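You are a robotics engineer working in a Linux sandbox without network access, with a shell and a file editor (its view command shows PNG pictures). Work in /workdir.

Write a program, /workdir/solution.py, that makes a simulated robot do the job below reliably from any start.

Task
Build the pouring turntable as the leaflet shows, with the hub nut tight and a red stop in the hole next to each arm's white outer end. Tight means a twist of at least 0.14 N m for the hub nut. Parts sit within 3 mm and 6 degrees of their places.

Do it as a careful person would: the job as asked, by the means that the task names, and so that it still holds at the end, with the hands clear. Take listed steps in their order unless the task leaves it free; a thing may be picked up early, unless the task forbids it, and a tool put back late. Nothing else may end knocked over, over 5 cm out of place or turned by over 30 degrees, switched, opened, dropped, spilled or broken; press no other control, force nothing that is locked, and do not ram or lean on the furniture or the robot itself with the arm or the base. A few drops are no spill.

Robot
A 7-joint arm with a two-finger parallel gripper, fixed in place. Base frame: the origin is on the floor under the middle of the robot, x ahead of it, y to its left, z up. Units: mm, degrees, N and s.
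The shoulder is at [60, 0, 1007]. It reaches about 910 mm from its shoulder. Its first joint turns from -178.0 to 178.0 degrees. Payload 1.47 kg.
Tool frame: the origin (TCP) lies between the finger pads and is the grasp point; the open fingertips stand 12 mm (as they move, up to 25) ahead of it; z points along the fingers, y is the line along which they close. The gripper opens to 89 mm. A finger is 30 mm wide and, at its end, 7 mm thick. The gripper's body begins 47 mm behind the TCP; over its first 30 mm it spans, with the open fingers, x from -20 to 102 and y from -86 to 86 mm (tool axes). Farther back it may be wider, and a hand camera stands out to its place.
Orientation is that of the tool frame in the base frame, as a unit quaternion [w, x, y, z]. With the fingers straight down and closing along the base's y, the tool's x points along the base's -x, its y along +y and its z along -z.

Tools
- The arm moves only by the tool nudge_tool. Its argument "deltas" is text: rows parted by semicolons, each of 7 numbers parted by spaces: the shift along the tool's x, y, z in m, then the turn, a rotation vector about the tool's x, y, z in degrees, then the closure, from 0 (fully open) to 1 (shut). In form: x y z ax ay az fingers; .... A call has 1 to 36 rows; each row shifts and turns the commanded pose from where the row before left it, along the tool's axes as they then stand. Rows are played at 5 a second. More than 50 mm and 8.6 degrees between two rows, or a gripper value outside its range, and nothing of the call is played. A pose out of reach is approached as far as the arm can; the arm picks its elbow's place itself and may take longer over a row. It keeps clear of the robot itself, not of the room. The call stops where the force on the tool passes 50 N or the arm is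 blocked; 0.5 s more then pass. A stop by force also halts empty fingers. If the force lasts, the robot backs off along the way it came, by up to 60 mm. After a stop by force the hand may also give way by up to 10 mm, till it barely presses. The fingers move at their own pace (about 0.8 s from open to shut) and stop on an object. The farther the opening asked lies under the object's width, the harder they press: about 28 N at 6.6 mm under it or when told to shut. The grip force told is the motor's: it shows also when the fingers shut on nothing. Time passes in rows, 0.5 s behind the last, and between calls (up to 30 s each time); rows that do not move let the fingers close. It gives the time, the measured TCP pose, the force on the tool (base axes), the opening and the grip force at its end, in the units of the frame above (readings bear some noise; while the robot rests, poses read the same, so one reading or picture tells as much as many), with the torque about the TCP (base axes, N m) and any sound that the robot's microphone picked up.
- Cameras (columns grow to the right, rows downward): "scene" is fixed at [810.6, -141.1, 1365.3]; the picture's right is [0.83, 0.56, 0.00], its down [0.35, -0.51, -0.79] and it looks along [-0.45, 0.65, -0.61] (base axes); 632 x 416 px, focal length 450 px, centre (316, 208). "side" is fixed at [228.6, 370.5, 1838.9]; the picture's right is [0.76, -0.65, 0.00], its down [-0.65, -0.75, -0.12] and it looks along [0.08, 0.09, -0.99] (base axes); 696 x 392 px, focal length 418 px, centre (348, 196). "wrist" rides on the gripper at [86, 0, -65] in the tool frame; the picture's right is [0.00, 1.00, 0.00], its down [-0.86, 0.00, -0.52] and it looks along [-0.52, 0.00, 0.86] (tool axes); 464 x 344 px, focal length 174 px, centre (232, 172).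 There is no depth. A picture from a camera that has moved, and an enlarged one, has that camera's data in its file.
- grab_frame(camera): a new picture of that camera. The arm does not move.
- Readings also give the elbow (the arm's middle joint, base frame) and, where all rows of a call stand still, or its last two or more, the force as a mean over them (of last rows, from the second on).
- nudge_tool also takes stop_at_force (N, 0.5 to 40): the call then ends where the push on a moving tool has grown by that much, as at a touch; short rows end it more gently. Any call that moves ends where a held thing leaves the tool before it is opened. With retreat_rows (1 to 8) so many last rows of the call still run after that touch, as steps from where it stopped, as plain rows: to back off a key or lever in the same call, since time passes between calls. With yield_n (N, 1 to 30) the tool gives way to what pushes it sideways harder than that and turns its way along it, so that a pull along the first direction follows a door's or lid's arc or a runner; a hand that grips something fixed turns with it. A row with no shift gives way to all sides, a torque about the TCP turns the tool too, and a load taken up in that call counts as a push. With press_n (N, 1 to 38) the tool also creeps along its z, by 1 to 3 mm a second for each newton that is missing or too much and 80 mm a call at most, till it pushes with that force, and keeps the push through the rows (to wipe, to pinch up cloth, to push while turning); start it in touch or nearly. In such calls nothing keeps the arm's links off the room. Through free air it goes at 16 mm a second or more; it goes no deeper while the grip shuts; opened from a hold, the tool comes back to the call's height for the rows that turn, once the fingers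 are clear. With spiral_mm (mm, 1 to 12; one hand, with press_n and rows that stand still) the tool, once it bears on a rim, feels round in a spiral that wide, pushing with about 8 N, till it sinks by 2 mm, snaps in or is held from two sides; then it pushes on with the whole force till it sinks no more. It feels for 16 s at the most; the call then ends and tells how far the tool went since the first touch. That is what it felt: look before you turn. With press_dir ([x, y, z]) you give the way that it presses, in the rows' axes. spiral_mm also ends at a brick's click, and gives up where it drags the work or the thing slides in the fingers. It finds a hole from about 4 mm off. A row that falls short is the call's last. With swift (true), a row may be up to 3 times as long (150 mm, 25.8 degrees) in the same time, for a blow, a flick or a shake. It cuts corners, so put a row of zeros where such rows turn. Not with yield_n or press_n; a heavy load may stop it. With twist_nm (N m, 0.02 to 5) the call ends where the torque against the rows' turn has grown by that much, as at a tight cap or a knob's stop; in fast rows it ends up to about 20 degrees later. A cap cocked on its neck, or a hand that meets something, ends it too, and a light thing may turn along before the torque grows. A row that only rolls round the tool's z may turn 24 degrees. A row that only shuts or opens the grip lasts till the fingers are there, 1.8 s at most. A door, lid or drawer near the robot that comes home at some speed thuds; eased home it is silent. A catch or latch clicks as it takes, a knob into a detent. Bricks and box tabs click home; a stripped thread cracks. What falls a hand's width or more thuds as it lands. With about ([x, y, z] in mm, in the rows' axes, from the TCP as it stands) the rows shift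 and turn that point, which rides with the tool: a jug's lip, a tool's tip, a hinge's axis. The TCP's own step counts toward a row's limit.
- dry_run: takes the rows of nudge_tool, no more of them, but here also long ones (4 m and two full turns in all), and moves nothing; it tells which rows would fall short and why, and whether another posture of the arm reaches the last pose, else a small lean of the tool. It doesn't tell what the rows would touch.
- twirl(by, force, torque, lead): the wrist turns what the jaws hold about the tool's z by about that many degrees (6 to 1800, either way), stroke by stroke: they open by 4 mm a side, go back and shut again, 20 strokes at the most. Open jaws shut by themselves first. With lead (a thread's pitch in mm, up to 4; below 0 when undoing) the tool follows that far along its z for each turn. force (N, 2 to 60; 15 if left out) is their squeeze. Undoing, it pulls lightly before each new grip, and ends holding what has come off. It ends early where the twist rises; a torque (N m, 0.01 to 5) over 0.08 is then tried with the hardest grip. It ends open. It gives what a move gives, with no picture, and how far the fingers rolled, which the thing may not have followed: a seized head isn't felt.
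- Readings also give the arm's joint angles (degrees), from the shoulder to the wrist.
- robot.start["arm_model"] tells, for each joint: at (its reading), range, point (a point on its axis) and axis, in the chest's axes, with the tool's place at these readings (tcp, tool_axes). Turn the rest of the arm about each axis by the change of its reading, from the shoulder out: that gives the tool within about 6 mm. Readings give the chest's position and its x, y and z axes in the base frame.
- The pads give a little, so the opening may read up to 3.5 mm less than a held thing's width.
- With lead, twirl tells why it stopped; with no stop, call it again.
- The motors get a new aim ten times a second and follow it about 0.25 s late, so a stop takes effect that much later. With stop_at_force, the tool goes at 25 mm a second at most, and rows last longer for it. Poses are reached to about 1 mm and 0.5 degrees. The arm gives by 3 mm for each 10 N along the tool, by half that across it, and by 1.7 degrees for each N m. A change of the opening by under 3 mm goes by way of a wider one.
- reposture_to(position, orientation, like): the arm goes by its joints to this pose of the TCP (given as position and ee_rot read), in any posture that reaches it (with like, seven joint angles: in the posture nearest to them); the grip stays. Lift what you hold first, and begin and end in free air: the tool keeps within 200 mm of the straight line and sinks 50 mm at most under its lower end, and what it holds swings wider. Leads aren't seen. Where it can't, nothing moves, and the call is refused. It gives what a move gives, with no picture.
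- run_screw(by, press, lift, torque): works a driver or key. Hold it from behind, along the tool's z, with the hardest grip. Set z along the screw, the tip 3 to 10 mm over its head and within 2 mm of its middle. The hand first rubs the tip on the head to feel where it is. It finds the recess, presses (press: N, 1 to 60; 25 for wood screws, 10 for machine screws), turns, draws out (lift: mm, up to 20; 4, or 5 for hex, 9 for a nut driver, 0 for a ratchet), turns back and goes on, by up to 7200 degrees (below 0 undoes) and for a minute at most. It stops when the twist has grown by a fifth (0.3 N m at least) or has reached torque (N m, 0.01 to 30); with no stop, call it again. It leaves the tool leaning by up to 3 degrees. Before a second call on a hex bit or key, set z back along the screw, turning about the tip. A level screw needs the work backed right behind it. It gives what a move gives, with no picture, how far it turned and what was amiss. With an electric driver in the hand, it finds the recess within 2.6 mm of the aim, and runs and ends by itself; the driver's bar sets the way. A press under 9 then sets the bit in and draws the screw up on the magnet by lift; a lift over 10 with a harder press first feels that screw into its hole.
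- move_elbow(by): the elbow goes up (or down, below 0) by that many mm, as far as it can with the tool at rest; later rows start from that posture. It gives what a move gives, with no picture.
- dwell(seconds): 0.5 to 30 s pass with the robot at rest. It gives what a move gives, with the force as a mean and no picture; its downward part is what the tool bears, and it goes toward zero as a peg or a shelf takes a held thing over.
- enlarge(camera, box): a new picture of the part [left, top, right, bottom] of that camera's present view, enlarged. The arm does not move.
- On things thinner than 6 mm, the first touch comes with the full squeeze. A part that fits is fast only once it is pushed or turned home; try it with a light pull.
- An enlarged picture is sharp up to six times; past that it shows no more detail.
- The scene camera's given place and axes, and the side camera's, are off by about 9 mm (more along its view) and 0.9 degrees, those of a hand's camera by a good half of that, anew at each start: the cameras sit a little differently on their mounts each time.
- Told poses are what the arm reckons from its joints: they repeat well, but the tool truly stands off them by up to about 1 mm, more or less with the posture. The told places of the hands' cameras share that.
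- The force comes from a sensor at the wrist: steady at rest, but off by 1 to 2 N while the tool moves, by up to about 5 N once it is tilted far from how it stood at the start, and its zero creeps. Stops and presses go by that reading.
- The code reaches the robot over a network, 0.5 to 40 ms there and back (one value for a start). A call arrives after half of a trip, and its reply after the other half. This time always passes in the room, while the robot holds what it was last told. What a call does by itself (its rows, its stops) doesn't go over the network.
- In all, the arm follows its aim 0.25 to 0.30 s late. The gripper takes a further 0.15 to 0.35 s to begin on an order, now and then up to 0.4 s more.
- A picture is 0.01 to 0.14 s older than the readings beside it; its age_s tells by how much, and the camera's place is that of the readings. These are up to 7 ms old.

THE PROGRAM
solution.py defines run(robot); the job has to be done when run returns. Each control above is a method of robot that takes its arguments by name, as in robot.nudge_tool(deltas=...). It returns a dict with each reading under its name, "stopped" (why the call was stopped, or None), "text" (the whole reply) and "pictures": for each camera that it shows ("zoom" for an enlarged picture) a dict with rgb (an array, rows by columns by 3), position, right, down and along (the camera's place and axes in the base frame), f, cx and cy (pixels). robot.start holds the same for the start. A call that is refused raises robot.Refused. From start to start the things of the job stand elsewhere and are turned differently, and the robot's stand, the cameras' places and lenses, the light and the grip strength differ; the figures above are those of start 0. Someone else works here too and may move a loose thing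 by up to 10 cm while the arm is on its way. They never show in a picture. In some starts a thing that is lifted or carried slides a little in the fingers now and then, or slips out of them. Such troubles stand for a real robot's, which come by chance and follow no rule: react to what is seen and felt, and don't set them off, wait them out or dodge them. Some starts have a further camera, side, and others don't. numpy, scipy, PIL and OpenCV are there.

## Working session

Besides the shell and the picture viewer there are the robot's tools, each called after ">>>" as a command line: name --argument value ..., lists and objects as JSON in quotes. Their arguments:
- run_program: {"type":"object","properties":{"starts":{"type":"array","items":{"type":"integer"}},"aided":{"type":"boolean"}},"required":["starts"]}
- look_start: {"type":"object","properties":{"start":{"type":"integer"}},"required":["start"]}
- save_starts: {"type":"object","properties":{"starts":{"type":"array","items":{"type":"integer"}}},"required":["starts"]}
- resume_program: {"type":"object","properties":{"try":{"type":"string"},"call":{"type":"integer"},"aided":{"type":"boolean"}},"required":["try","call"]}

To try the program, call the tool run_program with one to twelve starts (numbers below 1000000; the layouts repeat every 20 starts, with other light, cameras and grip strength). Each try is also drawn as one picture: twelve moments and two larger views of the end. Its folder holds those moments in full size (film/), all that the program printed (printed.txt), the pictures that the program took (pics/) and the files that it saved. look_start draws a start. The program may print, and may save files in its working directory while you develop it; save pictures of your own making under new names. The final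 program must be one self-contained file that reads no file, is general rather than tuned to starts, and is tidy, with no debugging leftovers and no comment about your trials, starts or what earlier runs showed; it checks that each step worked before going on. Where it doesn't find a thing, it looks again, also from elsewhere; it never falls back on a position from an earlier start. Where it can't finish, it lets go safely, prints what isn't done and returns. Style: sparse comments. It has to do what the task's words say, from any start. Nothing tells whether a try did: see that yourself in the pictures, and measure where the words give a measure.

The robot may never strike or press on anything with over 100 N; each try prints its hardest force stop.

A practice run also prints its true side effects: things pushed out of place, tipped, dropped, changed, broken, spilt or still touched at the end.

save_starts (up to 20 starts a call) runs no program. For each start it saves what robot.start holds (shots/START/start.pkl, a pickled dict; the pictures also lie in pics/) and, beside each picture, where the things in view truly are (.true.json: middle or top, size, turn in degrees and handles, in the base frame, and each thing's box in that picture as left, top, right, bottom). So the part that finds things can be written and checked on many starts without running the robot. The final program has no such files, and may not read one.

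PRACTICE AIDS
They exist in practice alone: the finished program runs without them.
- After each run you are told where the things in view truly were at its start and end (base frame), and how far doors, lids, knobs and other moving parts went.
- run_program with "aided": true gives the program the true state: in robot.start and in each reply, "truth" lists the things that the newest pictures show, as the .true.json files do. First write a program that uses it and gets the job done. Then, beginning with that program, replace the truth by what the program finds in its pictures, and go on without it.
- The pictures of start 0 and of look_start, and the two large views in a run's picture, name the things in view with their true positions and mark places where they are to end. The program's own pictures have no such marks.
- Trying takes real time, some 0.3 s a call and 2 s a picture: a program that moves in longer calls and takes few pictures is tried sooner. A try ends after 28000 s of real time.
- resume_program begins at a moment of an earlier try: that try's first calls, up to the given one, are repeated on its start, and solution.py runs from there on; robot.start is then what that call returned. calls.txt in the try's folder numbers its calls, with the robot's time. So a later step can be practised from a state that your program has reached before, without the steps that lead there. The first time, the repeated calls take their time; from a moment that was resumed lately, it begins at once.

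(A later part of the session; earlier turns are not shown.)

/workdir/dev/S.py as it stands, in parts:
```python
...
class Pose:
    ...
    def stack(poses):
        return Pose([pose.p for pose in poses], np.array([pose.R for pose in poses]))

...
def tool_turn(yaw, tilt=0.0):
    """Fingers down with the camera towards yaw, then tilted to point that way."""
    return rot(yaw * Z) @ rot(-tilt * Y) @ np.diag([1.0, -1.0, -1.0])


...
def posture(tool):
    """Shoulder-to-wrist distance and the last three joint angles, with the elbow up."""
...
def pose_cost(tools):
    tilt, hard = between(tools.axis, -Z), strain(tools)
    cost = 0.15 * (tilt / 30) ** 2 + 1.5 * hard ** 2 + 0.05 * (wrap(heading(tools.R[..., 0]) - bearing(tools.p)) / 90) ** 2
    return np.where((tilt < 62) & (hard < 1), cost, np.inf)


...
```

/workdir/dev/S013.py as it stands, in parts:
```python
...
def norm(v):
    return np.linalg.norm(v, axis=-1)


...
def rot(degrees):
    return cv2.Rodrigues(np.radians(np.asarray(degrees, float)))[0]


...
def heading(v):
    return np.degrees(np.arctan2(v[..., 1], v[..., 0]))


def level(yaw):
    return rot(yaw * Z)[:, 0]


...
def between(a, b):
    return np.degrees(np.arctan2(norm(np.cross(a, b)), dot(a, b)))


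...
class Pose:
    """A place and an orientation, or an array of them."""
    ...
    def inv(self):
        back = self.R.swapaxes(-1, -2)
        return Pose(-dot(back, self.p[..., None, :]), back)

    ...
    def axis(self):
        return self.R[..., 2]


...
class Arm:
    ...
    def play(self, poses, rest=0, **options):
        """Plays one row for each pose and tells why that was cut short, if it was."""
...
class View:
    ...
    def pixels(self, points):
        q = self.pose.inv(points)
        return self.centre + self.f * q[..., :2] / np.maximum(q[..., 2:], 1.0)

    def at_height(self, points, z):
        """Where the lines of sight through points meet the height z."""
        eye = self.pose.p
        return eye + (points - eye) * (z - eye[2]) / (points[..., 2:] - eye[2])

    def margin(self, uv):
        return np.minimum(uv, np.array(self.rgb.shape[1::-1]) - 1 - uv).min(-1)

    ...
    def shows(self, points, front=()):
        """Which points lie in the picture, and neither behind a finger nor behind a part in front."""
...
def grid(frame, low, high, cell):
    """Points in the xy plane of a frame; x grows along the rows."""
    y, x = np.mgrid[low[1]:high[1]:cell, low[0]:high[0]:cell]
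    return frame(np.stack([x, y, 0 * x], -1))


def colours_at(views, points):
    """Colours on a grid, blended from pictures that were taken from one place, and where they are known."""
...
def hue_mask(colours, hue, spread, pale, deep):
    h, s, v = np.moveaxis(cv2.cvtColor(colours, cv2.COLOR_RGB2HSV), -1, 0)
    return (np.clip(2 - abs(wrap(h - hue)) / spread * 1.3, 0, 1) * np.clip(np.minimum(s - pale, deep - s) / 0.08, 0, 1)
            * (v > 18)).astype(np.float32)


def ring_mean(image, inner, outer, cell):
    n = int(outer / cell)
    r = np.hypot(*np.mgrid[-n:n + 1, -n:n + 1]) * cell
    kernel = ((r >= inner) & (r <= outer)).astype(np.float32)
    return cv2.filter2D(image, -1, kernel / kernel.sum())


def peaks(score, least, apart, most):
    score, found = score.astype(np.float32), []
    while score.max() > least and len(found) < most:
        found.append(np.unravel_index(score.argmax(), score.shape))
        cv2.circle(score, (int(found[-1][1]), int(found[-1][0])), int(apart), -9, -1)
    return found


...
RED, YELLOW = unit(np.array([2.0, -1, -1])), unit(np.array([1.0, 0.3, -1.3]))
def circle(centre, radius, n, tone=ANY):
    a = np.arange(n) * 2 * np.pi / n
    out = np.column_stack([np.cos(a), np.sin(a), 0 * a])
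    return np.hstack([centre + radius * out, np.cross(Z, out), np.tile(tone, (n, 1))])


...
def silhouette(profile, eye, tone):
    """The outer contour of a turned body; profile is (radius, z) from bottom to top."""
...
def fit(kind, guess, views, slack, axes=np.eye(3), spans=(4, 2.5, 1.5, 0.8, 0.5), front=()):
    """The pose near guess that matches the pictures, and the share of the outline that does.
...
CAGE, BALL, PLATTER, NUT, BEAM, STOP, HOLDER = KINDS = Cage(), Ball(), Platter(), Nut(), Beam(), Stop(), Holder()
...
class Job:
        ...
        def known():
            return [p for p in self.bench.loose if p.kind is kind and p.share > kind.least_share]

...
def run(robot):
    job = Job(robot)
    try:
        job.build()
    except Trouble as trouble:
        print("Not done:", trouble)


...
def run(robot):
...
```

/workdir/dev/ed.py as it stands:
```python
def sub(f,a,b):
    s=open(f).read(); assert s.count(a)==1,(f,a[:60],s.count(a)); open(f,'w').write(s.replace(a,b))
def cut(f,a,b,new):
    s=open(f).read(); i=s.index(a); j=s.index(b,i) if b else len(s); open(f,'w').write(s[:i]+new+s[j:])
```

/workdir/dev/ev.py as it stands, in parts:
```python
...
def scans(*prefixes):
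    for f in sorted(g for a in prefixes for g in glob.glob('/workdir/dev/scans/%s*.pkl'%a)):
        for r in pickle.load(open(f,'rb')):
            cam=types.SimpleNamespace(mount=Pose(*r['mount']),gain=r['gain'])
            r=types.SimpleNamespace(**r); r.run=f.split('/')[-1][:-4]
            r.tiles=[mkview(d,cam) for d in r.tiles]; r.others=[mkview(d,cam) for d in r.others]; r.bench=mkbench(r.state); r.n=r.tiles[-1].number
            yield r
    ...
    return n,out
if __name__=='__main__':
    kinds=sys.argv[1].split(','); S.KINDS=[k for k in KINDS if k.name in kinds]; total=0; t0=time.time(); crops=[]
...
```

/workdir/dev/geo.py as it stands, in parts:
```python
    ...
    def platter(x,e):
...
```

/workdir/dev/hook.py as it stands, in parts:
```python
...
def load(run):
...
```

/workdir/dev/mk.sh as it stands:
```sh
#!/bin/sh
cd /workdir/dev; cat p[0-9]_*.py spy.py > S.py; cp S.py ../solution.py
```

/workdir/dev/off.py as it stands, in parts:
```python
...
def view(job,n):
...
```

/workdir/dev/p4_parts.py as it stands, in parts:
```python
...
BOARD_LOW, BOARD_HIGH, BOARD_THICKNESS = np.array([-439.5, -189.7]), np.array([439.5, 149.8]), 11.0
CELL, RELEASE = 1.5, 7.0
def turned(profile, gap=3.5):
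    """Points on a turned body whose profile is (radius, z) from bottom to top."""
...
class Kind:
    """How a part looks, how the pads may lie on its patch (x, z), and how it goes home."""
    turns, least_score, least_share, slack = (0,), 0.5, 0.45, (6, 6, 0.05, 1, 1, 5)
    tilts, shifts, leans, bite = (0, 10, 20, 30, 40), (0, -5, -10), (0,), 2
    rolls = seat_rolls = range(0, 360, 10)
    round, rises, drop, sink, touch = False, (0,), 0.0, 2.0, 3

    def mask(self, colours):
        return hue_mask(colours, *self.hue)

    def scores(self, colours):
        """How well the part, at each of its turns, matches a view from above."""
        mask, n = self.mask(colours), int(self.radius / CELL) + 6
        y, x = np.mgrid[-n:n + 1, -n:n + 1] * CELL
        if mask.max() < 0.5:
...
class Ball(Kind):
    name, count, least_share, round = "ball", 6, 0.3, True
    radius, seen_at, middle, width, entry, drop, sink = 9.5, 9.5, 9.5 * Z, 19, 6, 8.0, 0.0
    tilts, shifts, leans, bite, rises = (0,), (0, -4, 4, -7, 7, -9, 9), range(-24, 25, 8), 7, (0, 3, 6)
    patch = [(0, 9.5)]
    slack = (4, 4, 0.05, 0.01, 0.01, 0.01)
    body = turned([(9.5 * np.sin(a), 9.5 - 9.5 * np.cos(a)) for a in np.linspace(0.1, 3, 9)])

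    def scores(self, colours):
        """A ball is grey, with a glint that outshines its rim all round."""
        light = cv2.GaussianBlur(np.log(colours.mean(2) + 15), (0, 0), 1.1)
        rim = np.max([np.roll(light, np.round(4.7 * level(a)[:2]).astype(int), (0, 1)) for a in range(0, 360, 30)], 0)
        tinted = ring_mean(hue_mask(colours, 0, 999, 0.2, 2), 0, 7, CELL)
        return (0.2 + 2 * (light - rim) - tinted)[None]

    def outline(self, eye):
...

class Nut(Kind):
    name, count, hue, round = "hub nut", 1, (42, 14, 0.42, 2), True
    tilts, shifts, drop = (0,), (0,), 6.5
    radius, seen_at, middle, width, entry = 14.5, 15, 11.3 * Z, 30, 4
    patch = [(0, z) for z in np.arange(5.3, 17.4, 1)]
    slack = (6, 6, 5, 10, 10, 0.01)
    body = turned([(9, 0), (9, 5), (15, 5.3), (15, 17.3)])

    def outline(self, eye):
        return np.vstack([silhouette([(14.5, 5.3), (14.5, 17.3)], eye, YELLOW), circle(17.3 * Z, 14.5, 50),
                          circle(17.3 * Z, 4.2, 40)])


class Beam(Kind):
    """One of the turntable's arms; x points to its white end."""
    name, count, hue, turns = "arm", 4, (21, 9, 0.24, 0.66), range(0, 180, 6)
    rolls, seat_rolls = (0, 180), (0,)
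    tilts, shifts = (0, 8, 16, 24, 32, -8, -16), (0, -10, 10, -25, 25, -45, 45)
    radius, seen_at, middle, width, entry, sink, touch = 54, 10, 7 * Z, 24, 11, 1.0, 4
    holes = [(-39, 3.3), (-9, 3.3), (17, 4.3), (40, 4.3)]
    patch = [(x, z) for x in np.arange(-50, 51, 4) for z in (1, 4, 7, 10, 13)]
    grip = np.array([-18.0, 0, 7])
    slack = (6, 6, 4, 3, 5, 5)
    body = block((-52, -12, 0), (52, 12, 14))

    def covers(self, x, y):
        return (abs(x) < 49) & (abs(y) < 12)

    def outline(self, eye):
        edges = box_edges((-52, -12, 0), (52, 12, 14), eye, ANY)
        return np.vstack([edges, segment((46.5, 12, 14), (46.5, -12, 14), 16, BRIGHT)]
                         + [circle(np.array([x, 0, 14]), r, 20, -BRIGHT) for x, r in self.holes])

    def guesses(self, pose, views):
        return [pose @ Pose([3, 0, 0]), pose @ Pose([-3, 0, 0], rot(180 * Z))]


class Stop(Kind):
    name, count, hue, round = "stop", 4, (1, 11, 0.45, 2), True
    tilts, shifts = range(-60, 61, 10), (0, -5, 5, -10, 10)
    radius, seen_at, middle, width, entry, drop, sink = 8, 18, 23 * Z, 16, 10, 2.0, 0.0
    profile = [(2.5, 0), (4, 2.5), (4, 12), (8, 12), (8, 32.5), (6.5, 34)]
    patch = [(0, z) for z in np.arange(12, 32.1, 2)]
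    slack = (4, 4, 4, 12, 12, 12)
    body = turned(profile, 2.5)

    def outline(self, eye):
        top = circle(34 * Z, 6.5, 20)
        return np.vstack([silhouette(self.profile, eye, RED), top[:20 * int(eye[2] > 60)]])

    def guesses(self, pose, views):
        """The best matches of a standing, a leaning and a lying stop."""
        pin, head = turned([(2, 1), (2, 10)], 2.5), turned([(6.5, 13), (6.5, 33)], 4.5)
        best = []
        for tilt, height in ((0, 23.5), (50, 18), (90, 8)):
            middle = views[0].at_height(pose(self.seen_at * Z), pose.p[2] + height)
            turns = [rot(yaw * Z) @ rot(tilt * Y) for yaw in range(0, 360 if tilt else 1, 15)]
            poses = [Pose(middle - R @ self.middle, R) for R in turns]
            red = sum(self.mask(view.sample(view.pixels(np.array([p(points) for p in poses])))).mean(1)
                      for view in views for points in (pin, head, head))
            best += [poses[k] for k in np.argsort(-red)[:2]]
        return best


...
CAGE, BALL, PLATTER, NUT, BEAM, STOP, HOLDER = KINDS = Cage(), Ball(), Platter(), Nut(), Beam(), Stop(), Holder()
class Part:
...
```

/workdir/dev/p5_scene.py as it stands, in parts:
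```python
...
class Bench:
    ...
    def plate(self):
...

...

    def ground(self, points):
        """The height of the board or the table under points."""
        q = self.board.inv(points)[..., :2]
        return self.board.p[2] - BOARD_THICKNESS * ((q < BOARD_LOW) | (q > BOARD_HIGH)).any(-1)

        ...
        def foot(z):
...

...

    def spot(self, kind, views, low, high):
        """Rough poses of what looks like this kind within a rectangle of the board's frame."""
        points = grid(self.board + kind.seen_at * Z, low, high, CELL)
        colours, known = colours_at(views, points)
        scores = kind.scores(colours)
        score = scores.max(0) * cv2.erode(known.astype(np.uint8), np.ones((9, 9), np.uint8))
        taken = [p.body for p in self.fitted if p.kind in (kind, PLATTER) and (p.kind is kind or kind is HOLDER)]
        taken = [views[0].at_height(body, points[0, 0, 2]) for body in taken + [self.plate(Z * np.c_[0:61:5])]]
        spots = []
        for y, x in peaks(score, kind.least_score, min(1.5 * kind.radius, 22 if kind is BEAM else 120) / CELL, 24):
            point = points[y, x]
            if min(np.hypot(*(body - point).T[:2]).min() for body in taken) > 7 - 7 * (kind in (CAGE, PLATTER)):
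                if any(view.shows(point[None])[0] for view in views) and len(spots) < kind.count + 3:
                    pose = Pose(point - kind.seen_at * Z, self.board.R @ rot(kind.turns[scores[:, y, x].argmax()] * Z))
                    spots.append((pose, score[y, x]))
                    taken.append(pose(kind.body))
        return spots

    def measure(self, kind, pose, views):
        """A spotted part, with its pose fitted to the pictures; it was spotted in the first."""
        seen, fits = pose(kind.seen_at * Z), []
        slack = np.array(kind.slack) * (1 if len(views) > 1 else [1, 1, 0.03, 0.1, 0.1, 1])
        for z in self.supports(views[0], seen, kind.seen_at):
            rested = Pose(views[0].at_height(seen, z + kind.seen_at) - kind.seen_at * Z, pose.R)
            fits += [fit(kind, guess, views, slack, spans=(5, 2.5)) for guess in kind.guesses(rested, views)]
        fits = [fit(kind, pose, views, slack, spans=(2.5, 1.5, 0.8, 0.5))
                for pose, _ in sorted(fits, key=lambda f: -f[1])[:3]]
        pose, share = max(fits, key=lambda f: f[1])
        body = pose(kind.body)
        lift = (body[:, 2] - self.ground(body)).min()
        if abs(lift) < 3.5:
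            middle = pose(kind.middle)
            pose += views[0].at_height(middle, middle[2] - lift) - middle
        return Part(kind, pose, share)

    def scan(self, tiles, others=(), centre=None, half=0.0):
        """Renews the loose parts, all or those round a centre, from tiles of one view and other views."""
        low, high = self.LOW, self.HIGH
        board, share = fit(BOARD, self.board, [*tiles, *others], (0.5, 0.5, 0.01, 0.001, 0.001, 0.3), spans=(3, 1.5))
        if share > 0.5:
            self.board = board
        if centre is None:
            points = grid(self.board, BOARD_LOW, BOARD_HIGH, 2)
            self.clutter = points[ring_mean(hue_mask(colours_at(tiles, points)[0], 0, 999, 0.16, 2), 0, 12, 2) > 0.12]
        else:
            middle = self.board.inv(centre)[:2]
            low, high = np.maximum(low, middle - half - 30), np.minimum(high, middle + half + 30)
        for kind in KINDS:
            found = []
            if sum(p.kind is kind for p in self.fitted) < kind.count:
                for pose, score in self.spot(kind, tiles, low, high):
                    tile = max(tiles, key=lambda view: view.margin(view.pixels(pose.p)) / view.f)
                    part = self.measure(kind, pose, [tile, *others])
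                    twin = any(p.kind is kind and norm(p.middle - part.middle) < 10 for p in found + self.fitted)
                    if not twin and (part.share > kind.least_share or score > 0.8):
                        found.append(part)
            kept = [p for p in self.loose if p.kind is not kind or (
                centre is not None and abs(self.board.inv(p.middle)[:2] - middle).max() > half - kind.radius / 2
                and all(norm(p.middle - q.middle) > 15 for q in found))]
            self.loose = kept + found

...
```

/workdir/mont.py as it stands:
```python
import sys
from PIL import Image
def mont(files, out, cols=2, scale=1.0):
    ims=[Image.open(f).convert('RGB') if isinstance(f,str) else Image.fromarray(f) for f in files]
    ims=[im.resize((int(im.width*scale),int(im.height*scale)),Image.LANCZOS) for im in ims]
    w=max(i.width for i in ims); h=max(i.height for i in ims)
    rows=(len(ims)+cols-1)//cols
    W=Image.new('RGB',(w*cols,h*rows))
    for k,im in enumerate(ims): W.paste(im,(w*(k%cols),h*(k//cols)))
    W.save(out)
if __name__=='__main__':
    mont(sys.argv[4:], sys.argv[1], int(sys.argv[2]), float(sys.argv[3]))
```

View /tmp/m.png

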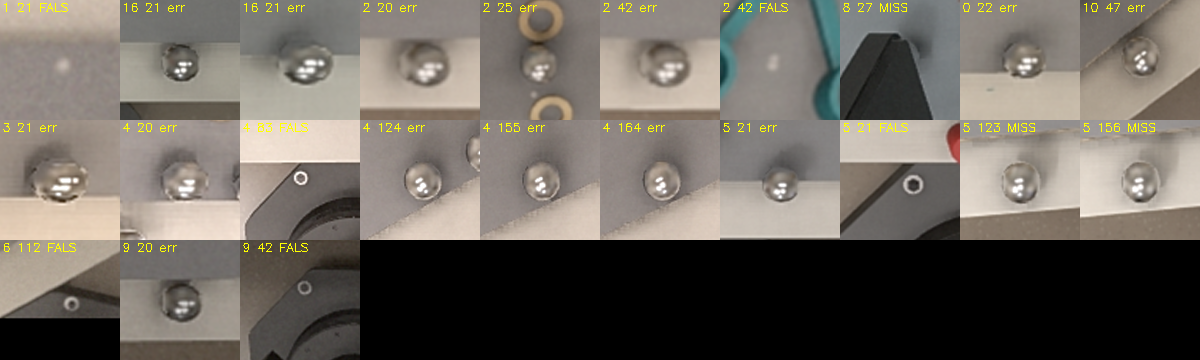

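```bash
cd /workdir/dev; cat ed.py; cat > e1.py <<'E'
from ed import *
f='p4_parts.py'
sub(f,'''        """A ball is grey, with a glint that outshines its rim all round."""
''','''        """A ball is grey; it has a glint that outshines its rim all round, or is darker than its ground."""
''')
sub(f,'''        tinted = ring_mean(hue_mask(colours, 0, 999, 0.2, 2), 0, 7, CELL)
        return (0.2 + 2 * (light - rim) - tinted)[None]
''','''        ground = np.min([np.roll(light, np.round(8.4 * level(a)[:2]).astype(int), (0, 1)) for a in range(0, 360, 30)], 0)
        tinted = ring_mean(hue_mask(colours, 0, 999, 0.2, 2), 0, 7, CELL)
        return (np.maximum(0.2 + 2 * (light - rim), 0.4 + 2 * (ground - ring_mean(light, 3, 8, CELL))) - tinted)[None]
''')
cut(f,'class Nut(Kind):','class Beam(Kind):','''class Nut(Kind):
    name, count, hue, round, least_score = "hub nut", 1, (42, 14, 0.42, 2), True, 0.35
    tilts, shifts, drop, rests = range(-60, 61, 10), (0, -5, 5, -10, 10), 6.5, (0, 90)
    radius, seen_at, middle, width, entry = 14.5, 15, 11.3 * Z, 30, 4
    profile = [(9, 0), (9, 5.3), (14.5, 5.3), (14.5, 17.3)]
    patch = [(0, z) for z in np.arange(5.3, 17.4, 1)]
    slack = (6, 6, 5, 15, 15, 15)
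    body = turned([(9, 0), (9, 5), (15, 5.3), (15, 17.3)])

    def outline(self, eye):
        rows = [silhouette(self.profile, eye, YELLOW)]
        for radius, z in (self.profile[-1], self.profile[0]):
            if (eye[2] - z) * np.sign(z - 1) > 0.15 * norm(eye):
                rows += [circle(z * Z, radius, 50), circle(z * Z, 4.2, 40)]
        return np.vstack(rows)

    def guesses(self, pose, views):
        middle = views[0].at_height(pose(self.seen_at * Z), pose.p[2] + 14)
        turns = [rot(yaw * Z) @ rot(tilt * Y) for tilt in (35, 65, 90) for yaw in range(0, 360, 45)] + [rot(180 * Y)]
        return [pose] + [Pose(middle - R @ self.middle, R) for R in turns]


''')
sub(f,'''    round, rises, drop, sink, touch = False, (0,), 0.0, 2.0, 3
''','''    round, rests, rises, drop, sink, touch = False, (0,), (0,), 0.0, 2.0, 3
''')
sub(f,'''    tilts, shifts = range(-60, 61, 10), (0, -5, 5, -10, 10)
    radius, seen_at, middle, width, entry, drop, sink = 8''','''    tilts, shifts, rests = range(-60, 61, 10), (0, -5, 5, -10, 10), (90, 0)
    radius, seen_at, middle, width, entry, drop, sink = 8''')
f='p5_scene.py'
cut(f,'    def ground(self, points):','    def spot(self','''    def ground(self, points, inset=0.0):
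        """The height of the table, the board or the turntable's top under points."""
        q, radius = self.board.inv(points)[..., :2], norm((points - self.plate.p)[..., :2])
        flat = self.board.p[2] - BOARD_THICKNESS * ((q < BOARD_LOW + inset) | (q > BOARD_HIGH - inset)).any(-1)
        return np.where(radius < 92 - inset, self.platter.pose.p[2] + 8 if self.platter.filled else self.plate.p[2], flat)

    def lift(self, body):
        return (body[:, 2] - self.ground(body, 2)).min()

    def supports(self, view, point, rise):
        """Heights of what a thing may rest on that is seen towards point, rise above its foot."""
        levels = (self.board.p[2] - BOARD_THICKNESS, self.board.p[2], float(self.ground(self.plate.p)))
        near = circle(0 * Z, 14, 6)[:, :3]
        return [z for z in levels if z in self.ground(view.at_height(point, z + rise) + near)] or levels[1:2]

    def overhead(self, point):
        """The fitted parts that can hide a thing at this point from above."""
        return [seat for seat in self.fitted if seat.root is self.platter and seat.pose.p[2] > point[2] + 8]

''')
cut(f,'    def measure(self','    def scan(self','''    def measure(self, kind, pose, views):
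        """A spotted part, with its pose fitted to the pictures; it was spotted in the first."""
        def refined(guesses, slack, spans):
            fits = (fit(kind, guess, views, slack, spans=spans, front=self.overhead(guess(kind.middle))) for guess in guesses)
            return sorted(fits, key=lambda f: 0.3 * (abs(self.lift(f[0](kind.body))) > 3.5) - f[1])

        seen, guesses = pose(kind.seen_at * Z), []
        slack = np.array(kind.slack) * (1 if len(views) > 1 else [1, 1, 0.03, 0.1, 0.1, 1])
        for z in self.supports(views[0], seen, kind.seen_at):
            guesses += kind.guesses(Pose(views[0].at_height(seen, z + kind.seen_at) - kind.seen_at * Z, pose.R), views)
        guesses = [pose for pose, _ in refined(guesses, slack, (5, 2.5))[:4]]
        pose, share = refined(guesses, slack, (2.5, 1.5, 0.8, 0.5))[0]
        lift, middle = self.lift(pose(kind.body)), pose(kind.middle)
        if abs(lift) < 3.5:
            pose += views[0].at_height(middle, middle[2] - lift) - middle
        return Part(kind, pose, share)

''')
E
python3 e1.py && ./mk.sh; export OMP_NUM_THREADS=1 OPENBLAS_NUM_THREADS=1; python3 ev.py ball 01 > /tmp/e1.txt; tail -1 /tmp/e1.txt; grep -c FALSE /tmp/e1.txt; grep -v FALSE /tmp/e1.txt | head -30;  grep FALSE /tmp/e1.txt | head -30
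```

```text
def sub(f,a,b):
    s=open(f).read(); assert s.count(a)==1,(f,a[:60],s.count(a)); open(f,'w').write(s.replace(a,b))
def cut(f,a,b,new):
    s=open(f).read(); i=s.index(a); j=s.index(b,i) if b else len(s); open(f,'w').write(s[:i]+new+s[j:])
161 things 152 faults 13 s
139
start1 21 surv err 18 t0/0 sh0.36 ball [ 288. -202.   -3.]
start2 20 surv MISS ball [ 141. -199.   -4.]
start2 25 insp err 9 t0/0 sh0.47 ball [ 306. -105.    7.]
start8 27 insp MISS ball [225.  76.   8.]
start10 21 surv MISS ball [ 379. -205.   -4.]
start10 47 insp err 5 t0/0 sh0.44 ball [ 379. -204.   -4.]
start3 21 surv MISS ball [ 81. 118.   8.]
start4 20 surv MISS ball [ 326. -181.    8.]
start4 20 surv MISS ball [ 291. -178.    8.]
start5 123 insp MISS ball [ 248. -211.   -3.]
start5 131 insp err 11 t0/0 sh0.42 ball [ 110. -188.    8.]
start5 156 insp MISS ball [ 248. -211.   -3.]
start9 20 surv MISS ball [  53. -205.   -3.]
161 things 152 faults 13 s
start1 21 surv FALSE 0.69 ball [305. -10.   9.]
start1 21 surv FALSE 0.81 ball [371. -17.   9.]
start1 21 surv FALSE 0.32 ball [-274.   96.    9.]
start1 25 insp FALSE 0.91 ball [305. -11.   9.]
start1 25 insp FALSE 0.74 ball [372. -18.   9.]
start1 25 insp FALSE 1.00 ball [277.  52.   9.]
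start1 25 insp FALSE 1.00 ball [317. 107.   9.]
start1 25 insp FALSE 0.78 ball [385.  99.   9.]
start1 25 insp FALSE 0.72 ball [412.  37.   9.]
start1 25 insp FALSE 0.40 ball [367.  55.   9.]
start16 21 surv FALSE 0.79 ball [291.   3.   9.]
start16 21 surv FALSE 0.81 ball [247.  56.   9.]
start16 21 surv FALSE 0.85 ball [358.  15.   9.]
start16 27 insp FALSE 0.89 ball [292.   3.   9.]
start16 27 insp FALSE 1.00 ball [249.  56.   9.]
start16 27 insp FALSE 0.79 ball [359.  14.   9.]
start16 27 insp FALSE 1.00 ball [273. 120.   9.]
start16 27 insp FALSE 0.78 ball [383.  78.   9.]
start16 27 insp FALSE 0.84 ball [340. 131.   9.]
start2 20 surv FALSE 1.00 ball [223. -48.   9.]
start2 20 surv FALSE 0.79 ball [291. -50.   9.]
start2 20 surv FALSE 1.00 ball [190.  11.   9.]
start2 20 surv FALSE 0.92 ball [225.  70.   9.]
start2 25 insp FALSE 1.00 ball [190.  11.   9.]
start2 25 insp FALSE 1.00 ball [225.  69.   9.]
start2 25 insp FALSE 1.00 ball [223. -49.   9.]
start2 25 insp FALSE 0.73 ball [291. -50.   9.]
start2 25 insp FALSE 0.77 ball [293.  68.   9.]
start2 25 insp FALSE 0.71 ball [326.   8.   9.]
start2 42 surv FALSE 1.00 ball [256.  11.   9.]
```

```bash
cd /workdir/dev; cat > t9.py <<'E'
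from ev import *
def ringstack(light,r): return np.array([np.roll(light, np.round(r * level(a)[:2]).astype(int), (0, 1)) for a in range(0, 360, 30)])
def variants(colours):
    raw=np.log(colours.mean(2) + 15); light = cv2.GaussianBlur(raw, (0, 0), 1.1); sharp=cv2.GaussianBlur(raw, (0, 0), 0.7)
    tinted = ring_mean(hue_mask(colours, 0, 999, 0.2, 2), 0, 7, CELL); tw=ring_mean(hue_mask(colours, 0, 999, 0.2, 2), 0, 12, CELL)
    out={'old':0.2+2*(light-ringstack(light,4.7).max(0))-tinted}
    out['r3']=0.2+2*(sharp-ringstack(light,3).max(0))-tinted
    out['r3b']=0.2+2*(light-ringstack(light,3.2).max(0))-tinted
    rays=np.min([ringstack(light,r) for r in (2.5,3.5,4.7)],0).max(0)
    out['rays']=0.2+2*(light-rays)-tinted
    rays=np.min([ringstack(sharp,r) for r in (2,3,4,5)],0).max(0)
    out['rays2']=0.2+2*(light-rays)-tinted
    return out
res={}
for r in scans('01'):
    b=r.bench
    if sum(s.filled for s in b.seats)>7: continue
    low,high=b.LOW,b.HIGH
    if r.centre is not None:
        m=b.board.inv(r.centre)[:2]; low,high=np.maximum(low,m-r.half-30),np.minimum(high,m+r.half+30)
    P=grid(b.board+9.5*Z,low,high,CELL); col,known=colours_at(r.tiles,P); known=cv2.erode(known.astype(np.uint8),np.ones((9,9),np.uint8))
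    T=[r.tiles[0].at_height(np.array(t['centre']),P[0,0,2]) for t in r.truth if 'steel' in t['name']]
    for k,s in variants(col).items():
        s=s*known; rest=norm((P-b.plate.p)[...,:2])>95; d=res.setdefault(k,([],[]))
        for c in T:
            near=norm(P-c)<9; rest&=norm(P-c)>16
            if near.sum()>100 and known[near].all() and norm((c-b.plate.p)[:2])>95 and any(v.shows(c[None])[0] for v in r.tiles): d[0].append(s[near].max())
        d[1].extend((s*rest)[p] for p in peaks(s*rest,0.3,9,20))
for k,(a,b) in res.items(): print(k,len(a),np.sort(a)[:10].round(2).tolist(),'false>',[(t,int((np.array(b)>t).sum())) for t in (.4,.5,.6,.7,.8)])
E
python3 t9.py
```

```text
old 174 [0.4699999988079071, 0.49000000953674316, 0.5400000214576721, 0.550000011920929, 0.5899999737739563, 0.5899999737739563, 0.6000000238418579, 0.6299999952316284, 0.6399999856948853, 0.6499999761581421] false> [(0.4, 122), (0.5, 33), (0.6, 9), (0.7, 6), (0.8, 1)]
r3 174 [0.7400000095367432, 0.75, 0.7799999713897705, 0.7799999713897705, 0.7900000214576721, 0.800000011920929, 0.800000011920929, 0.800000011920929, 0.8199999928474426, 0.8199999928474426] false> [(0.4, 197), (0.5, 162), (0.6, 79), (0.7, 21), (0.8, 6)]
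r3b 174 [0.5199999809265137, 0.5299999713897705, 0.550000011920929, 0.5600000023841858, 0.5600000023841858, 0.5600000023841858, 0.5600000023841858, 0.5699999928474426, 0.6000000238418579, 0.6000000238418579] false> [(0.4, 116), (0.5, 23), (0.6, 4), (0.7, 0), (0.8, 0)]
rays 174 [0.5600000023841858, 0.5899999737739563, 0.6100000143051147, 0.6100000143051147, 0.6399999856948853, 0.6399999856948853, 0.6499999761581421, 0.6600000262260437, 0.6800000071525574, 0.6800000071525574] false> [(0.4, 150), (0.5, 46), (0.6, 12), (0.7, 6), (0.8, 2)]
rays2 174 [0.5899999737739563, 0.6100000143051147, 0.6700000166893005, 0.6899999976158142, 0.699999988079071, 0.7200000286102295, 0.7200000286102295, 0.7200000286102295, 0.7300000190734863, 0.7300000190734863] false> [(0.4, 165), (0.5, 56), (0.6, 22), (0.7, 11), (0.8, 4)]
```

```bash
cd /workdir/dev; cat > e1.py <<'E'
from ed import *
f='p4_parts.py'
cut(f,'''        """A ball is grey; it has''','''    def outline(self, eye):
        sight''','''        """A ball is grey, with a glint that outshines it all round."""
        sharp, soft = (cv2.GaussianBlur(np.log(colours.mean(2) + 15), (0, 0), blur) for blur in (0.7, 1.1))
        rim = np.max([np.roll(soft, np.round(3 * level(a)[:2]).astype(int), (0, 1)) for a in range(0, 360, 30)], 0)
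        tinted = ring_mean(hue_mask(colours, 0, 999, 0.2, 2), 0, 7, CELL)
        return (0.12 + 2 * (sharp - rim) - tinted)[None]

    def guesses(self, pose, views):
        return [pose] + [pose + 4 * level(a) for a in range(0, 360, 60)]

''')
E
python3 e1.py && ./mk.sh; export OMP_NUM_THREADS=1 OPENBLAS_NUM_THREADS=1; (python3 ev.py arm,cage,platter 01 > /tmp/e2.txt;python3 ev.py stop 01 > /tmp/e3.txt) &  python3 ev.py ball 01 > /tmp/e1.txt; wait; cat /tmp/e1.txt /tmp/e2.txt /tmp/e3.txt
```

```text
start1 21 surv FALSE 0.36 ball [267. 139.   9.]
start1 21 surv FALSE 0.44 ball [  86. -100.    9.]
start1 25 insp FALSE 0.38 ball [269. 139.   9.]
start16 27 insp FALSE 0.38 ball [280. 142.   9.]
start2 20 surv FALSE 0.30 ball [-150.    7.    9.]
start2 25 insp err 6 t0/0 sh0.52 ball [ 306. -105.    7.]
start2 42 surv FALSE 0.43 ball [286.  22.   9.]
start8 21 surv FALSE 0.39 ball [  50. -247.   -2.]
start8 21 surv FALSE 0.37 ball [267. 135.   9.]
start8 21 surv FALSE 0.31 ball [-147.    5.    9.]
start8 27 insp MISS ball [225.  76.   8.]
start8 27 insp FALSE 0.44 ball [280. 145.   9.]
start0 22 surv FALSE 0.40 ball [  10. -230.   -2.]
start10 21 surv FALSE 0.38 ball [-151. -179.    9.]
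start10 123 insp FALSE 0.38 ball [ 259. -228.   -2.]
start3 21 surv FALSE 0.58 ball [ -12. -230.   -2.]
start3 21 surv FALSE 0.38 ball [-134.    9.    9.]
start3 44 insp FALSE 0.31 ball [-150. -178.    9.]
start4 20 surv FALSE 0.39 ball [-152. -178.    9.]
start4 25 insp FALSE 0.43 ball [291.  11.   9.]
start4 83 insp FALSE 0.36 ball [ 125. -232.   -2.]
start4 124 insp FALSE 0.36 ball [ 289. -238.   -2.]
start4 135 insp FALSE 0.31 ball [ 284. -248.   -2.]
start4 155 insp FALSE 0.36 ball [ 268. -245.   -2.]
start4 164 insp FALSE 0.36 ball [ 267. -239.   -2.]
start4 169 insp FALSE 0.38 ball [ 257. -243.   -2.]
start5 152 surv FALSE 0.53 ball [  24. -231.   -2.]
start5 164 surv FALSE 0.32 ball [262. 140.   9.]
start5 164 surv FALSE 0.36 ball [-150.    6.    9.]
start5 164 surv FALSE 0.45 ball [  22. -231.   -2.]
start6 112 insp FALSE 0.34 ball [ 315. -229.   -2.]
start7 20 surv FALSE 0.37 ball [-152. -178.    9.]
start9 20 surv FALSE 0.33 ball [270. 136.   9.]
start9 20 surv FALSE 0.51 ball [-146.    5.    9.]
start9 42 insp FALSE 0.31 ball [  12. -255.   -2.]
start9 99 insp FALSE 0.33 ball [ 122. -251.   -2.]
161 things 36 faults 24 s
start16 21 surv MISS arm [-421. -150.    7.]
start0 22 surv err 8 t1/0 sh0.55 arm [-417. -182.    7.]
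start4 20 surv err 16 t1/0 sh0.62 arm [-387. -111.    6.]
153 things 3 faults 36 s
start0 232 insp err 1 t17/0 sh0.52 stop [ -84. -215.    6.]
start10 324 insp MISS stop [   3. -137.   15.]
start4 160 insp MISS stop [  36. -141.   16.]
start5 21 surv err 11 t0/0 sh0.85 stop [ -71. -187.   16.]
start5 152 surv err 11 t1/0 sh0.84 stop [ -71. -187.   16.]
start5 164 surv err 11 t1/0 sh0.85 stop [ -71. -187.   16.]
start5 372 insp MISS stop [  -9. -129.   16.]
start5 393 surv MISS stop [ -10. -129.   16.]
start5 401 insp err 2 t10/0 sh0.80 stop [ -10. -129.   16.]
start5 405 insp MISS stop [ -10. -129.   16.]
start5 413 surv MISS stop [ -10. -129.   16.]
start5 424 insp err 5 t12/0 sh0.72 stop [ -10. -129.   16.]
start5 430 insp MISS stop [ -10. -129.   16.]
start5 438 surv MISS stop [ -10. -129.   16.]
start5 456 insp MISS stop [ -10. -129.   16.]
start9 298 insp MISS stop [  -6. -121.    7.]
start9 336 insp err 7 t2/0 sh1.00 stop [-146.   -8.   16.]
start9 359 surv MISS stop [  -7. -122.    7.]
start9 367 insp MISS stop [  -7. -121.    7.]
183 things 19 faults 42 s
```

```bash
cd /workdir/dev; sed -i 's/name, count, least_share, round = "ball", 6, 0.3, True/name, count, least_share, round = "ball", 6, 0.4, True/' p4_parts.py; ./mk.sh; grep -h pregrasp ../runs/01[23]*/log.txt | awk '{k=$4; v=($4=="hub")?$6:$5; print k,v}' | sort -k1,1 -k2,2n | awk '{a[$1]=a[$1]" "$2} END{for(k in a) print k, substr(a[k],1,90)}'
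cat > t10.py <<'E'
from ev import *
S.KINDS=[NUT]; crops=[]; seen={}
def crop(v,parts,c,R=30,n=150):
    u=v.pixels(c); h=R*v.f/norm(v.pose.p-c); s=n/2/h
    im=cv2.warpAffine((255*(v.rgb/255)**.75).astype(np.uint8),np.array([[s,0,n/2-u[0]*s],[0,s,n/2-u[1]*s]]),(n,n),flags=cv2.INTER_CUBIC)
    for p in parts:
        for w in (v.pixels(p.pose(p.kind.outline(p.pose.inv(v.pose.p))[::2,:3]))-u)*s+n/2: cv2.circle(im,tuple(int(round(k)) for k in w),0,(0,0,255),-1)
    return im
if __name__=='__main__':
  for r in scans('01'):
    b=r.bench; old=list(b.loose); t=time.time(); b.scan(r.tiles,r.others,r.centre,r.half)
    for p in b.loose:
        if p not in old:
            key=(r.run,bool(r.others)); seen[key]=seen.get(key,0)+1
            if seen[key]<=(3 if r.others and between(p.pose.axis,Z)>8 else 1):
                print(r.run[4:],r.n,len(r.others),'sh%.2f'%p.share,'tilt %.0f az %.0f'%(between(p.pose.axis,Z),heading(p.pose.axis@b.board.R)),b.board.inv(p.middle),'lift %.1f'%b.lift(p.body),'%.1fs'%(time.time()-t))
                v=max(r.tiles,key=lambda v:v.margin(v.pixels(p.middle))/v.f); im=crop(v,[p],p.middle); cv2.putText(im,'%s %d'%(r.run[9:],r.n),(2,11),0,0.4,(255,255,0),1); crops.append(im)
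  crops+=[0*crops[0]]*(-len(crops)%9); cv2.imwrite('/tmp/m.png',np.vstack([np.hstack(crops[i:i+9]) for i in range(0,len(crops),9)])[...,::-1])
E
python3 t10.py
```

```text
platter  0.57 0.58 0.61 0.65 0.83 0.91 0.93 0.94 0.97 0.98 0.98 0.98
ball  0.23 0.61 0.68 0.69 0.70 0.70 0.73 0.73 0.73 0.74 0.77 0.78 0.78 0.79 0.80 0.81 0.81 0.81
arm  0.72 0.85 0.88 0.92 0.93 0.93 0.94 0.94 0.95 0.95 0.96 0.97 0.97 0.97 0.97 0.98 0.98 0.98
hub  0.17 0.18 0.19 0.20 0.20 0.21 0.22 0.22 0.23 0.26 0.26 0.26 0.84 0.85 0.85 0.85 0.85 0.86
cage  0.77 0.79 0.80 0.80 0.81 0.82 0.84 0.84 0.85 0.85 0.85 0.90 0.91
stop  0.23 0.26 0.36 0.86 0.89 0.91 0.91 0.91 0.91 0.92 0.93 0.94 0.95 0.96 1.00 1.00
start1 21 0 sh0.92 tilt 25 az 141 [ 164.4 -157.7   14.1] lift -0.0 0.8s
start16 21 0 sh0.99 tilt 20 az 139 [ 125.  -140.7   13.6] lift -0.0 0.8s
start2 20 0 sh0.98 tilt 19 az 127 [ 102.  -157.7   13.6] lift -0.0 0.8s
start8 21 0 sh0.94 tilt 24 az -142 [135.6  10.6  14. ] lift -0.0 0.8s
start0 22 0 sh1.00 tilt 22 az 178 [ 158.5 -105.7   13.8] lift -0.0 0.8s
start0 45 1 sh0.89 tilt 2 az 89 [ 157.9 -106.    11.7] lift -0.0 0.4s
start10 21 0 sh0.89 tilt 26 az 156 [ 168.8 -133.8   14.1] lift -0.0 0.8s
start10 67 1 sh0.88 tilt 1 az -104 [ 167.8 -133.9   11.5] lift -0.0 0.4s
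start3 21 0 sh0.97 tilt 47 az -90 [ 122.6 -201.6    4.1] lift -0.0 0.9s
start3 194 1 sh0.93 tilt 46 az -90 [ 122.2 -201.7    4. ] lift -0.0 0.9s
start3 203 1 sh0.95 tilt 46 az -90 [ 122.1 -201.6    4. ] lift -0.0 0.8s
start3 210 1 sh0.92 tilt 46 az -90 [ 122.  -201.7    4. ] lift -0.0 0.8s
start4 20 0 sh0.93 tilt 24 az 160 [ 153.6 -127.4   14. ] lift -0.0 0.8s
start4 63 1 sh0.87 tilt 1 az -49 [ 152.4 -126.9   11.5] lift -0.0 0.4s
start5 21 0 sh0.86 tilt 3 az 155 [ 166.5 -139.2   11.7] lift -0.0 0.8s
start5 123 1 sh0.87 tilt 1 az -103 [ 166.6 -140.1   11.5] lift -0.0 0.4s
start6 21 0 sh0.75 tilt 89 az -89 [ 125.  -208.6    4.1] lift -0.0 0.8s
start6 47 1 sh0.78 tilt 90 az -90 [ 125.2 -208.6    4. ] lift -0.0 0.4s
start6 70 1 sh0.95 tilt 90 az -88 [ 125.7 -209.1    4. ] lift -0.0 0.4s
start6 153 1 sh0.73 tilt 87 az -89 [ 125.5 -209.     4.3] lift -0.0 0.4s
start7 20 0 sh0.97 tilt 45 az -90 [ 164.2 -201.6    3.9] lift -0.0 1.0s
start7 64 1 sh0.86 tilt 47 az -89 [ 165.  -201.5    4.1] lift -0.0 0.7s
start7 82 1 sh0.78 tilt 46 az -89 [ 166.2 -201.7    4. ] lift -0.0 0.7s
start7 100 1 sh0.72 tilt 47 az -89 [ 165.6 -201.5    4.1] lift -0.0 0.7s
start9 20 0 sh0.90 tilt 2 az 81 [ 128.3 -209.1    0.6] lift -0.0 0.9s
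start9 42 1 sh0.89 tilt 1 az -149 [ 129.1 -208.8    0.4] lift -0.0 0.4s
```

View /tmp/m.png

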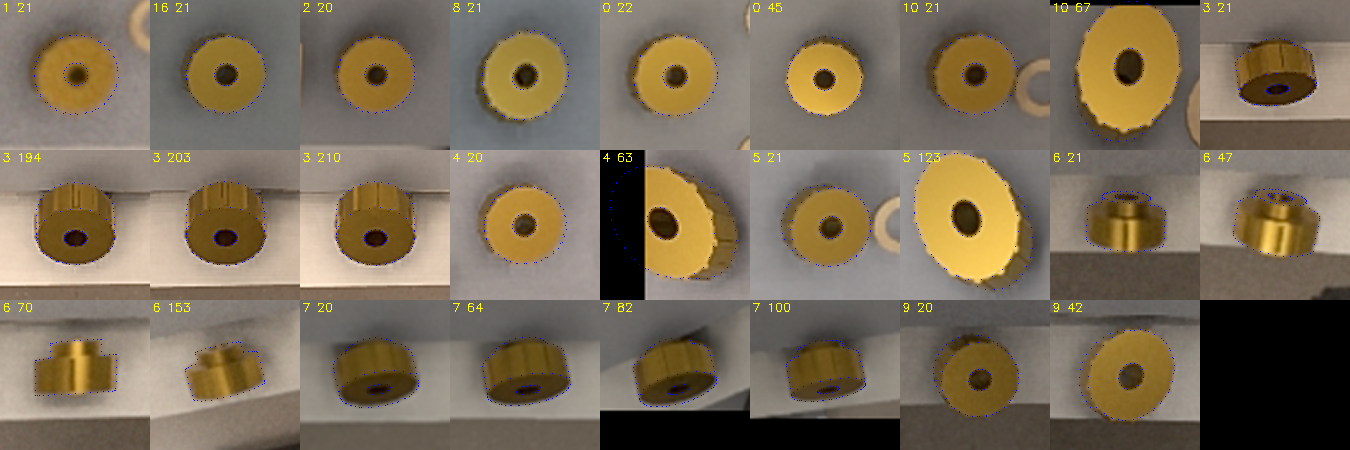

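```bash
cd /workdir/dev; python3 - <<'E'
from S import *
for tilt in (30,45,60):
    print('tilt',tilt)
    for r in (400,460,520,580,640,700):
        print(r,' '.join('%5.2f'%pose_cost(Pose.stack([Pose([60+r,0,760],tool_turn(az,tilt))]))[0] for az in range(0,181,30)),' | cam below',' '.join('%5.2f'%pose_cost(Pose.stack([Pose([60+r,0,760],tool_turn(az,-tilt))]))[0] for az in range(0,181,30)), np.array(posture(Pose([60+r,0,760],tool_turn(0,tilt)))).round())
E
grep -h -E "twirl|spiral" ../runs/013*/log.txt | cut -c1-150 | head -12
```

```text
tilt 30
400   inf   inf  0.26  0.43  0.82  1.49   inf  | cam below  0.15  0.16  0.17  0.20  0.32   inf   inf [ 342.  180.    3. -180.]
460   inf   inf  0.19  0.33  0.69  1.39   inf  | cam below  0.15  0.16  0.17  0.20  0.26   inf   inf [280. 180.  22.  -0.]
520   inf   inf  0.17  0.26  0.58  1.29   inf  | cam below  0.15  0.16  0.17  0.20  0.24   inf   inf [338. 180.  16.  -0.]
580   inf   inf  0.17  0.21  0.47  1.16   inf  | cam below  1.20  0.16  0.17  0.20  0.24   inf   inf [397. 180.   9.  -0.]
640   inf  1.29  0.17  0.20  1.40   inf   inf  | cam below   inf   inf  1.33  0.20  0.24  1.42   inf [456. 180.   2.  -0.]
700   inf  0.65  0.17  1.17   inf   inf   inf  | cam below   inf   inf   inf  1.17  0.24  0.79   inf [516.   0.   5.  -0.]
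tilt 45
400   inf   inf  0.93  0.95  1.21  1.78   inf  | cam below  0.34  0.34  0.36  0.39  0.80   inf   inf [ 280.  180.   26. -180.]
460   inf   inf  0.73  0.78  1.04  1.64   inf  | cam below  0.34  0.34  0.36  0.39  0.74   inf   inf [ 340.  180.   22. -180.]
520   inf   inf  0.58  0.62  0.87  1.46   inf  | cam below   inf  0.34  0.36  0.39  0.65   inf   inf [ 400.  180.   17. -180.]
580   inf   inf  0.49  0.50  0.69   inf   inf  | cam below   inf   inf  0.36  0.39  0.55   inf   inf [ 459.  180.   10. -180.]
640   inf  1.78  0.41  0.41   inf   inf   inf  | cam below   inf   inf   inf  0.39  0.48  1.91   inf [ 519.  180.    3. -180.]
700   inf  1.14  0.36   inf   inf   inf   inf  | cam below   inf   inf   inf   inf  0.43  1.27   inf [488. 180.  20.  -0.]
tilt 60
400   inf   inf  1.71  1.49  1.59  2.05   inf  | cam below  0.60  0.61  0.62  0.65  1.16   inf   inf [ 231.  180.   54. -180.]
460   inf   inf  1.45  1.26  1.37  1.83   inf  | cam below  1.75  0.61  0.62  0.65  1.20   inf   inf [ 290.  180.   49. -180.]
520   inf   inf  1.20  1.05  1.13   inf   inf  | cam below   inf   inf  0.62  0.65  1.19   inf   inf [ 349.  180.   43. -180.]
580   inf   inf  1.07  0.87   inf   inf   inf  | cam below   inf   inf   inf  0.65  1.13   inf   inf [ 408.  180.   36. -180.]
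640   inf   inf  0.98  0.71   inf   inf   inf  | cam below   inf   inf   inf  0.65  1.05   inf   inf [ 468.  180.   29. -180.]
700   inf   inf  0.87   inf   inf   inf   inf  | cam below   inf   inf   inf   inf  0.94   inf   inf [ 527.  180.   21. -180.]
195  264 spiral [ 0.  -1.2  0.9] [-0.2 -0.6 -0.8]
196  329 twirl [389.2 557.  846.8] : 1080.0 strokes: 7
197  392 twirl [388.5 558.  845. ] : 890.0 strokes: 6
198  426   stopped twirl the twist at the wrist rose to the torque asked for
198  426 twirl [388.7 557.  845. ] : 182.0 strokes: 4 stopped: the twist at the wrist rose to the torque asked for
201  271 spiral [-1.  -1.5 -0.1] [-0.1 -0.5  0.5]
202  334 twirl [387.2 487.3 845.2] : 1090.0 strokes: 7
203  396 twirl [388.1 488.3 842.8] : 900.0 strokes: 6
204  420   stopped twirl the twist at the wrist rose to the torque asked for
204  420 twirl [387.5 487.5 842. ] : 134.0 strokes: 3 stopped: the twist at the wrist rose to the torque asked for
226  298 spiral [-0.3 -0.6  0.7] [-0.6 -0.2  0.4]
227  363 twirl [389.1 487.7 844. ] : 1080.0 strokes: 7
```

```bash
cd /workdir/dev; python3 - <<'E'
import pickle,glob
for d in sorted(glob.glob('/workdir/runs/01[123]*')):
    start,calls=pickle.load(open(d+'/calls.pkl','rb'))
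    k=[i for i,c in enumerate(calls) if c[0]=='twirl']
    if k: print(d[-12:],[calls[i][2]['position'][2] for i in [k[0]-1]+k],[calls[i][2]['opening'] for i in [k[0]-1]+k],calls[k[-1]][2]['ft_torque'],[l for l in open(d+'/log.txt') if 'sits hub' in l][0][10:70].strip())
print(calls[k[-1]][2]['text'][-500:])
E
grep -h "sits stop" ../runs/013*/log.txt | cut -c10-70 | head -30
```

```text
s/012_start1 [847.7, 845.0, 842.0, 841.3] [28.1, 42.4, 42.4, 42.8] [0.08, -0.03, -0.03] sits hub nut 0.77 [-0.2 -0.2  0.5] 0.51 <pic 309>
/012_start16 [846.8, 847.0, 845.4, 845.0] [27.9, 42.5, 42.5, 42.5] [0.01, -0.01, 0.0] sits hub nut 0.74 [ 0.1 -0.2  0.4] 1.21 <pic 216>
s/012_start2 [847.7, 843.6, 839.6, 838.7] [28.0, 42.4, 43.2, 42.4] [0.07, -0.13, 0.0] sits hub nut 0.76 [-0.1 -0.3  0.1] 1.38 <pic 231>
s/012_start8 [847.9, 844.1, 840.5, 839.3] [28.1, 42.4, 42.4, 42.4] [0.06, -0.02, 0.0] sits hub nut 0.85 [1.  0.3 1.4] 0.35 <pic 221>
s/013_start0 [847.8, 846.8, 845.0, 845.0] [28.1, 42.6, 42.6, 42.9] [0.01, 0.0, 0.0] sits hub nut 0.85 [0.5 0.4 1.6] 0.33 <pic 201>
/013_start10 [847.4, 845.2, 842.8, 842.0] [27.9, 42.5, 42.5, 42.9] [0.01, 0.0, -0.01] sits hub nut 0.80 [-0.3  0.7 -0.3] 0.97 <pic 207>
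s/013_start4 [847.4, 844.0, 841.6, 841.7] [28.0, 42.4, 42.4, 42.8] [-0.04, -0.03, -0.01] sits hub nut 0.93 [-0.1 -0.6 -0.1] 0.65 <pic 232>
s/013_start5 [849.2, 845.8, 842.5, 841.8] [28.1, 42.4, 42.4, 42.4] [0.03, 0.02, -0.01] sits hub nut 0.87 [-0.   0.2  1.4] 0.25 <pic 234>
s/013_start9 [848.3, 844.6, 840.9, 840.6] [28.1, 42.4, 42.4, 42.4] [-0.04, 0.01, 0.01] sits hub nut 0.70 [-0.5 -0.2  0.2] 0.93 <pic 196>
clock: 416.5
position: [388.0, 416.3, 840.6]
ee_rot: [-0.006, 0.839, -0.545, 0.004]
contact_force: [0.0, 0.2, -0.3]
mean force: [0.04, 0.12, -0.25]
ft_torque: [-0.04, 0.01, 0.01]
opening: 42.4
finger_force: 0.1
joint angles: [79.1, 22.4, -29.4, 113.2, 14.3, 47.1, 107.9]
elbow: [114.0, 146.9, 1260.0]
chest position: [-0.1, -0.1, 1007.0]
chest axes: [[1.0, 0.0, 0.0], [0.0, 1.0, 0.0], [0.0, 0.0, 1.0]]
fingers rolled: 126.0
strokes: 3
stopped: the twist at the wrist rose to the torque asked for
  sits stop 0.89 [-0.5 -0.5 -1.6] 0.38 <pic 310>
  sits stop 0.85 [-0.4 -1.2 -1.7] 0.21 <pic 331>
  sits stop 0.82 [-0.7 -1.  -1.7] 0.36 <pic 355>
  sits stop 0.87 [ 0.  -0.3 -1.8] 0.63 <pic 340>
  sits stop 0.82 [-0.  -1.3 -1.6] 0.36 <pic 362>
  sits stop 0.82 [-0.9 -0.4 -1.7] 0.35 <pic 382>
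  sits stop 0.76 [-0.7  1.6 -1.7] 0.58 <pic 339>
  sits stop 0.85 [-0.3 -0.5 -1.4] 0.28 <pic 367>
  sits stop 0.85 [-0.7 -0.7 -1.6] 0.25 <pic 347>
  sits stop 0.81 [-0.3 -0.9 -1.7] 0.29 <pic 368>
  sits stop 0.82 [-1.  -1.  -1.6] 0.22 <pic 386>
  sits stop 0.72 [ 0.6 -0.8 -0.8] 0.26 <pic 314>
  sits stop 0.82 [-0.3 -1.  -1.8] 0.41 <pic 332>
  sits stop 0.71 [-1.3 -0.2 -0.8] 0.35 <pic 352>
```

```bash
cd /workdir/dev; cp S.py Snew.py; cp S013.py S.py; cat > t11.py <<'E'
from off import *
from S import *
import hook
out=[]; real=S.fit
def spy(kind,guess,views,*a,**k):
    r=real(kind,guess,views,*a,**k)
    f=sys._getframe(1)
    while f.f_code.co_name.startswith('<'): f=f.f_back
    if kind is STOP and f.f_code.co_name in('sits','take','in_hand'): out.append((f.f_code.co_name,guess,r,views[0]))
    return r
S.fit=spy; play('013_start0',333)
def crop(v,poses,c,R=24,n=340):
    u=v.pixels(c); h=R*v.f/norm(v.pose.p-c); s=n/2/h
    im=cv2.warpAffine((255*(v.rgb/255)**.75).astype(np.uint8),np.array([[s,0,n/2-u[0]*s],[0,s,n/2-u[1]*s]]),(n,n),flags=cv2.INTER_CUBIC)
    for p,col in poses:
        for w in (v.pixels(p(STOP.outline(p.inv(v.pose.p))[:,:3]))-u)*s+n/2: cv2.circle(im,tuple(int(round(k)) for k in w),1,col,-1)
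    return im
ims=[crop(v,[(r[0],(0,255,0))]+[(g,(0,0,255))]*(w=='sits'),g(17*Z)) for w,g,r,v in out if r[1]>.5][-8:]
cv2.imwrite('/tmp/m.png',np.vstack([np.hstack(ims[:4]),np.hstack(ims[4:])])[...,::-1])
E
python3 t11.py; cp Snew.py S.py
```

```text
(no output)
```

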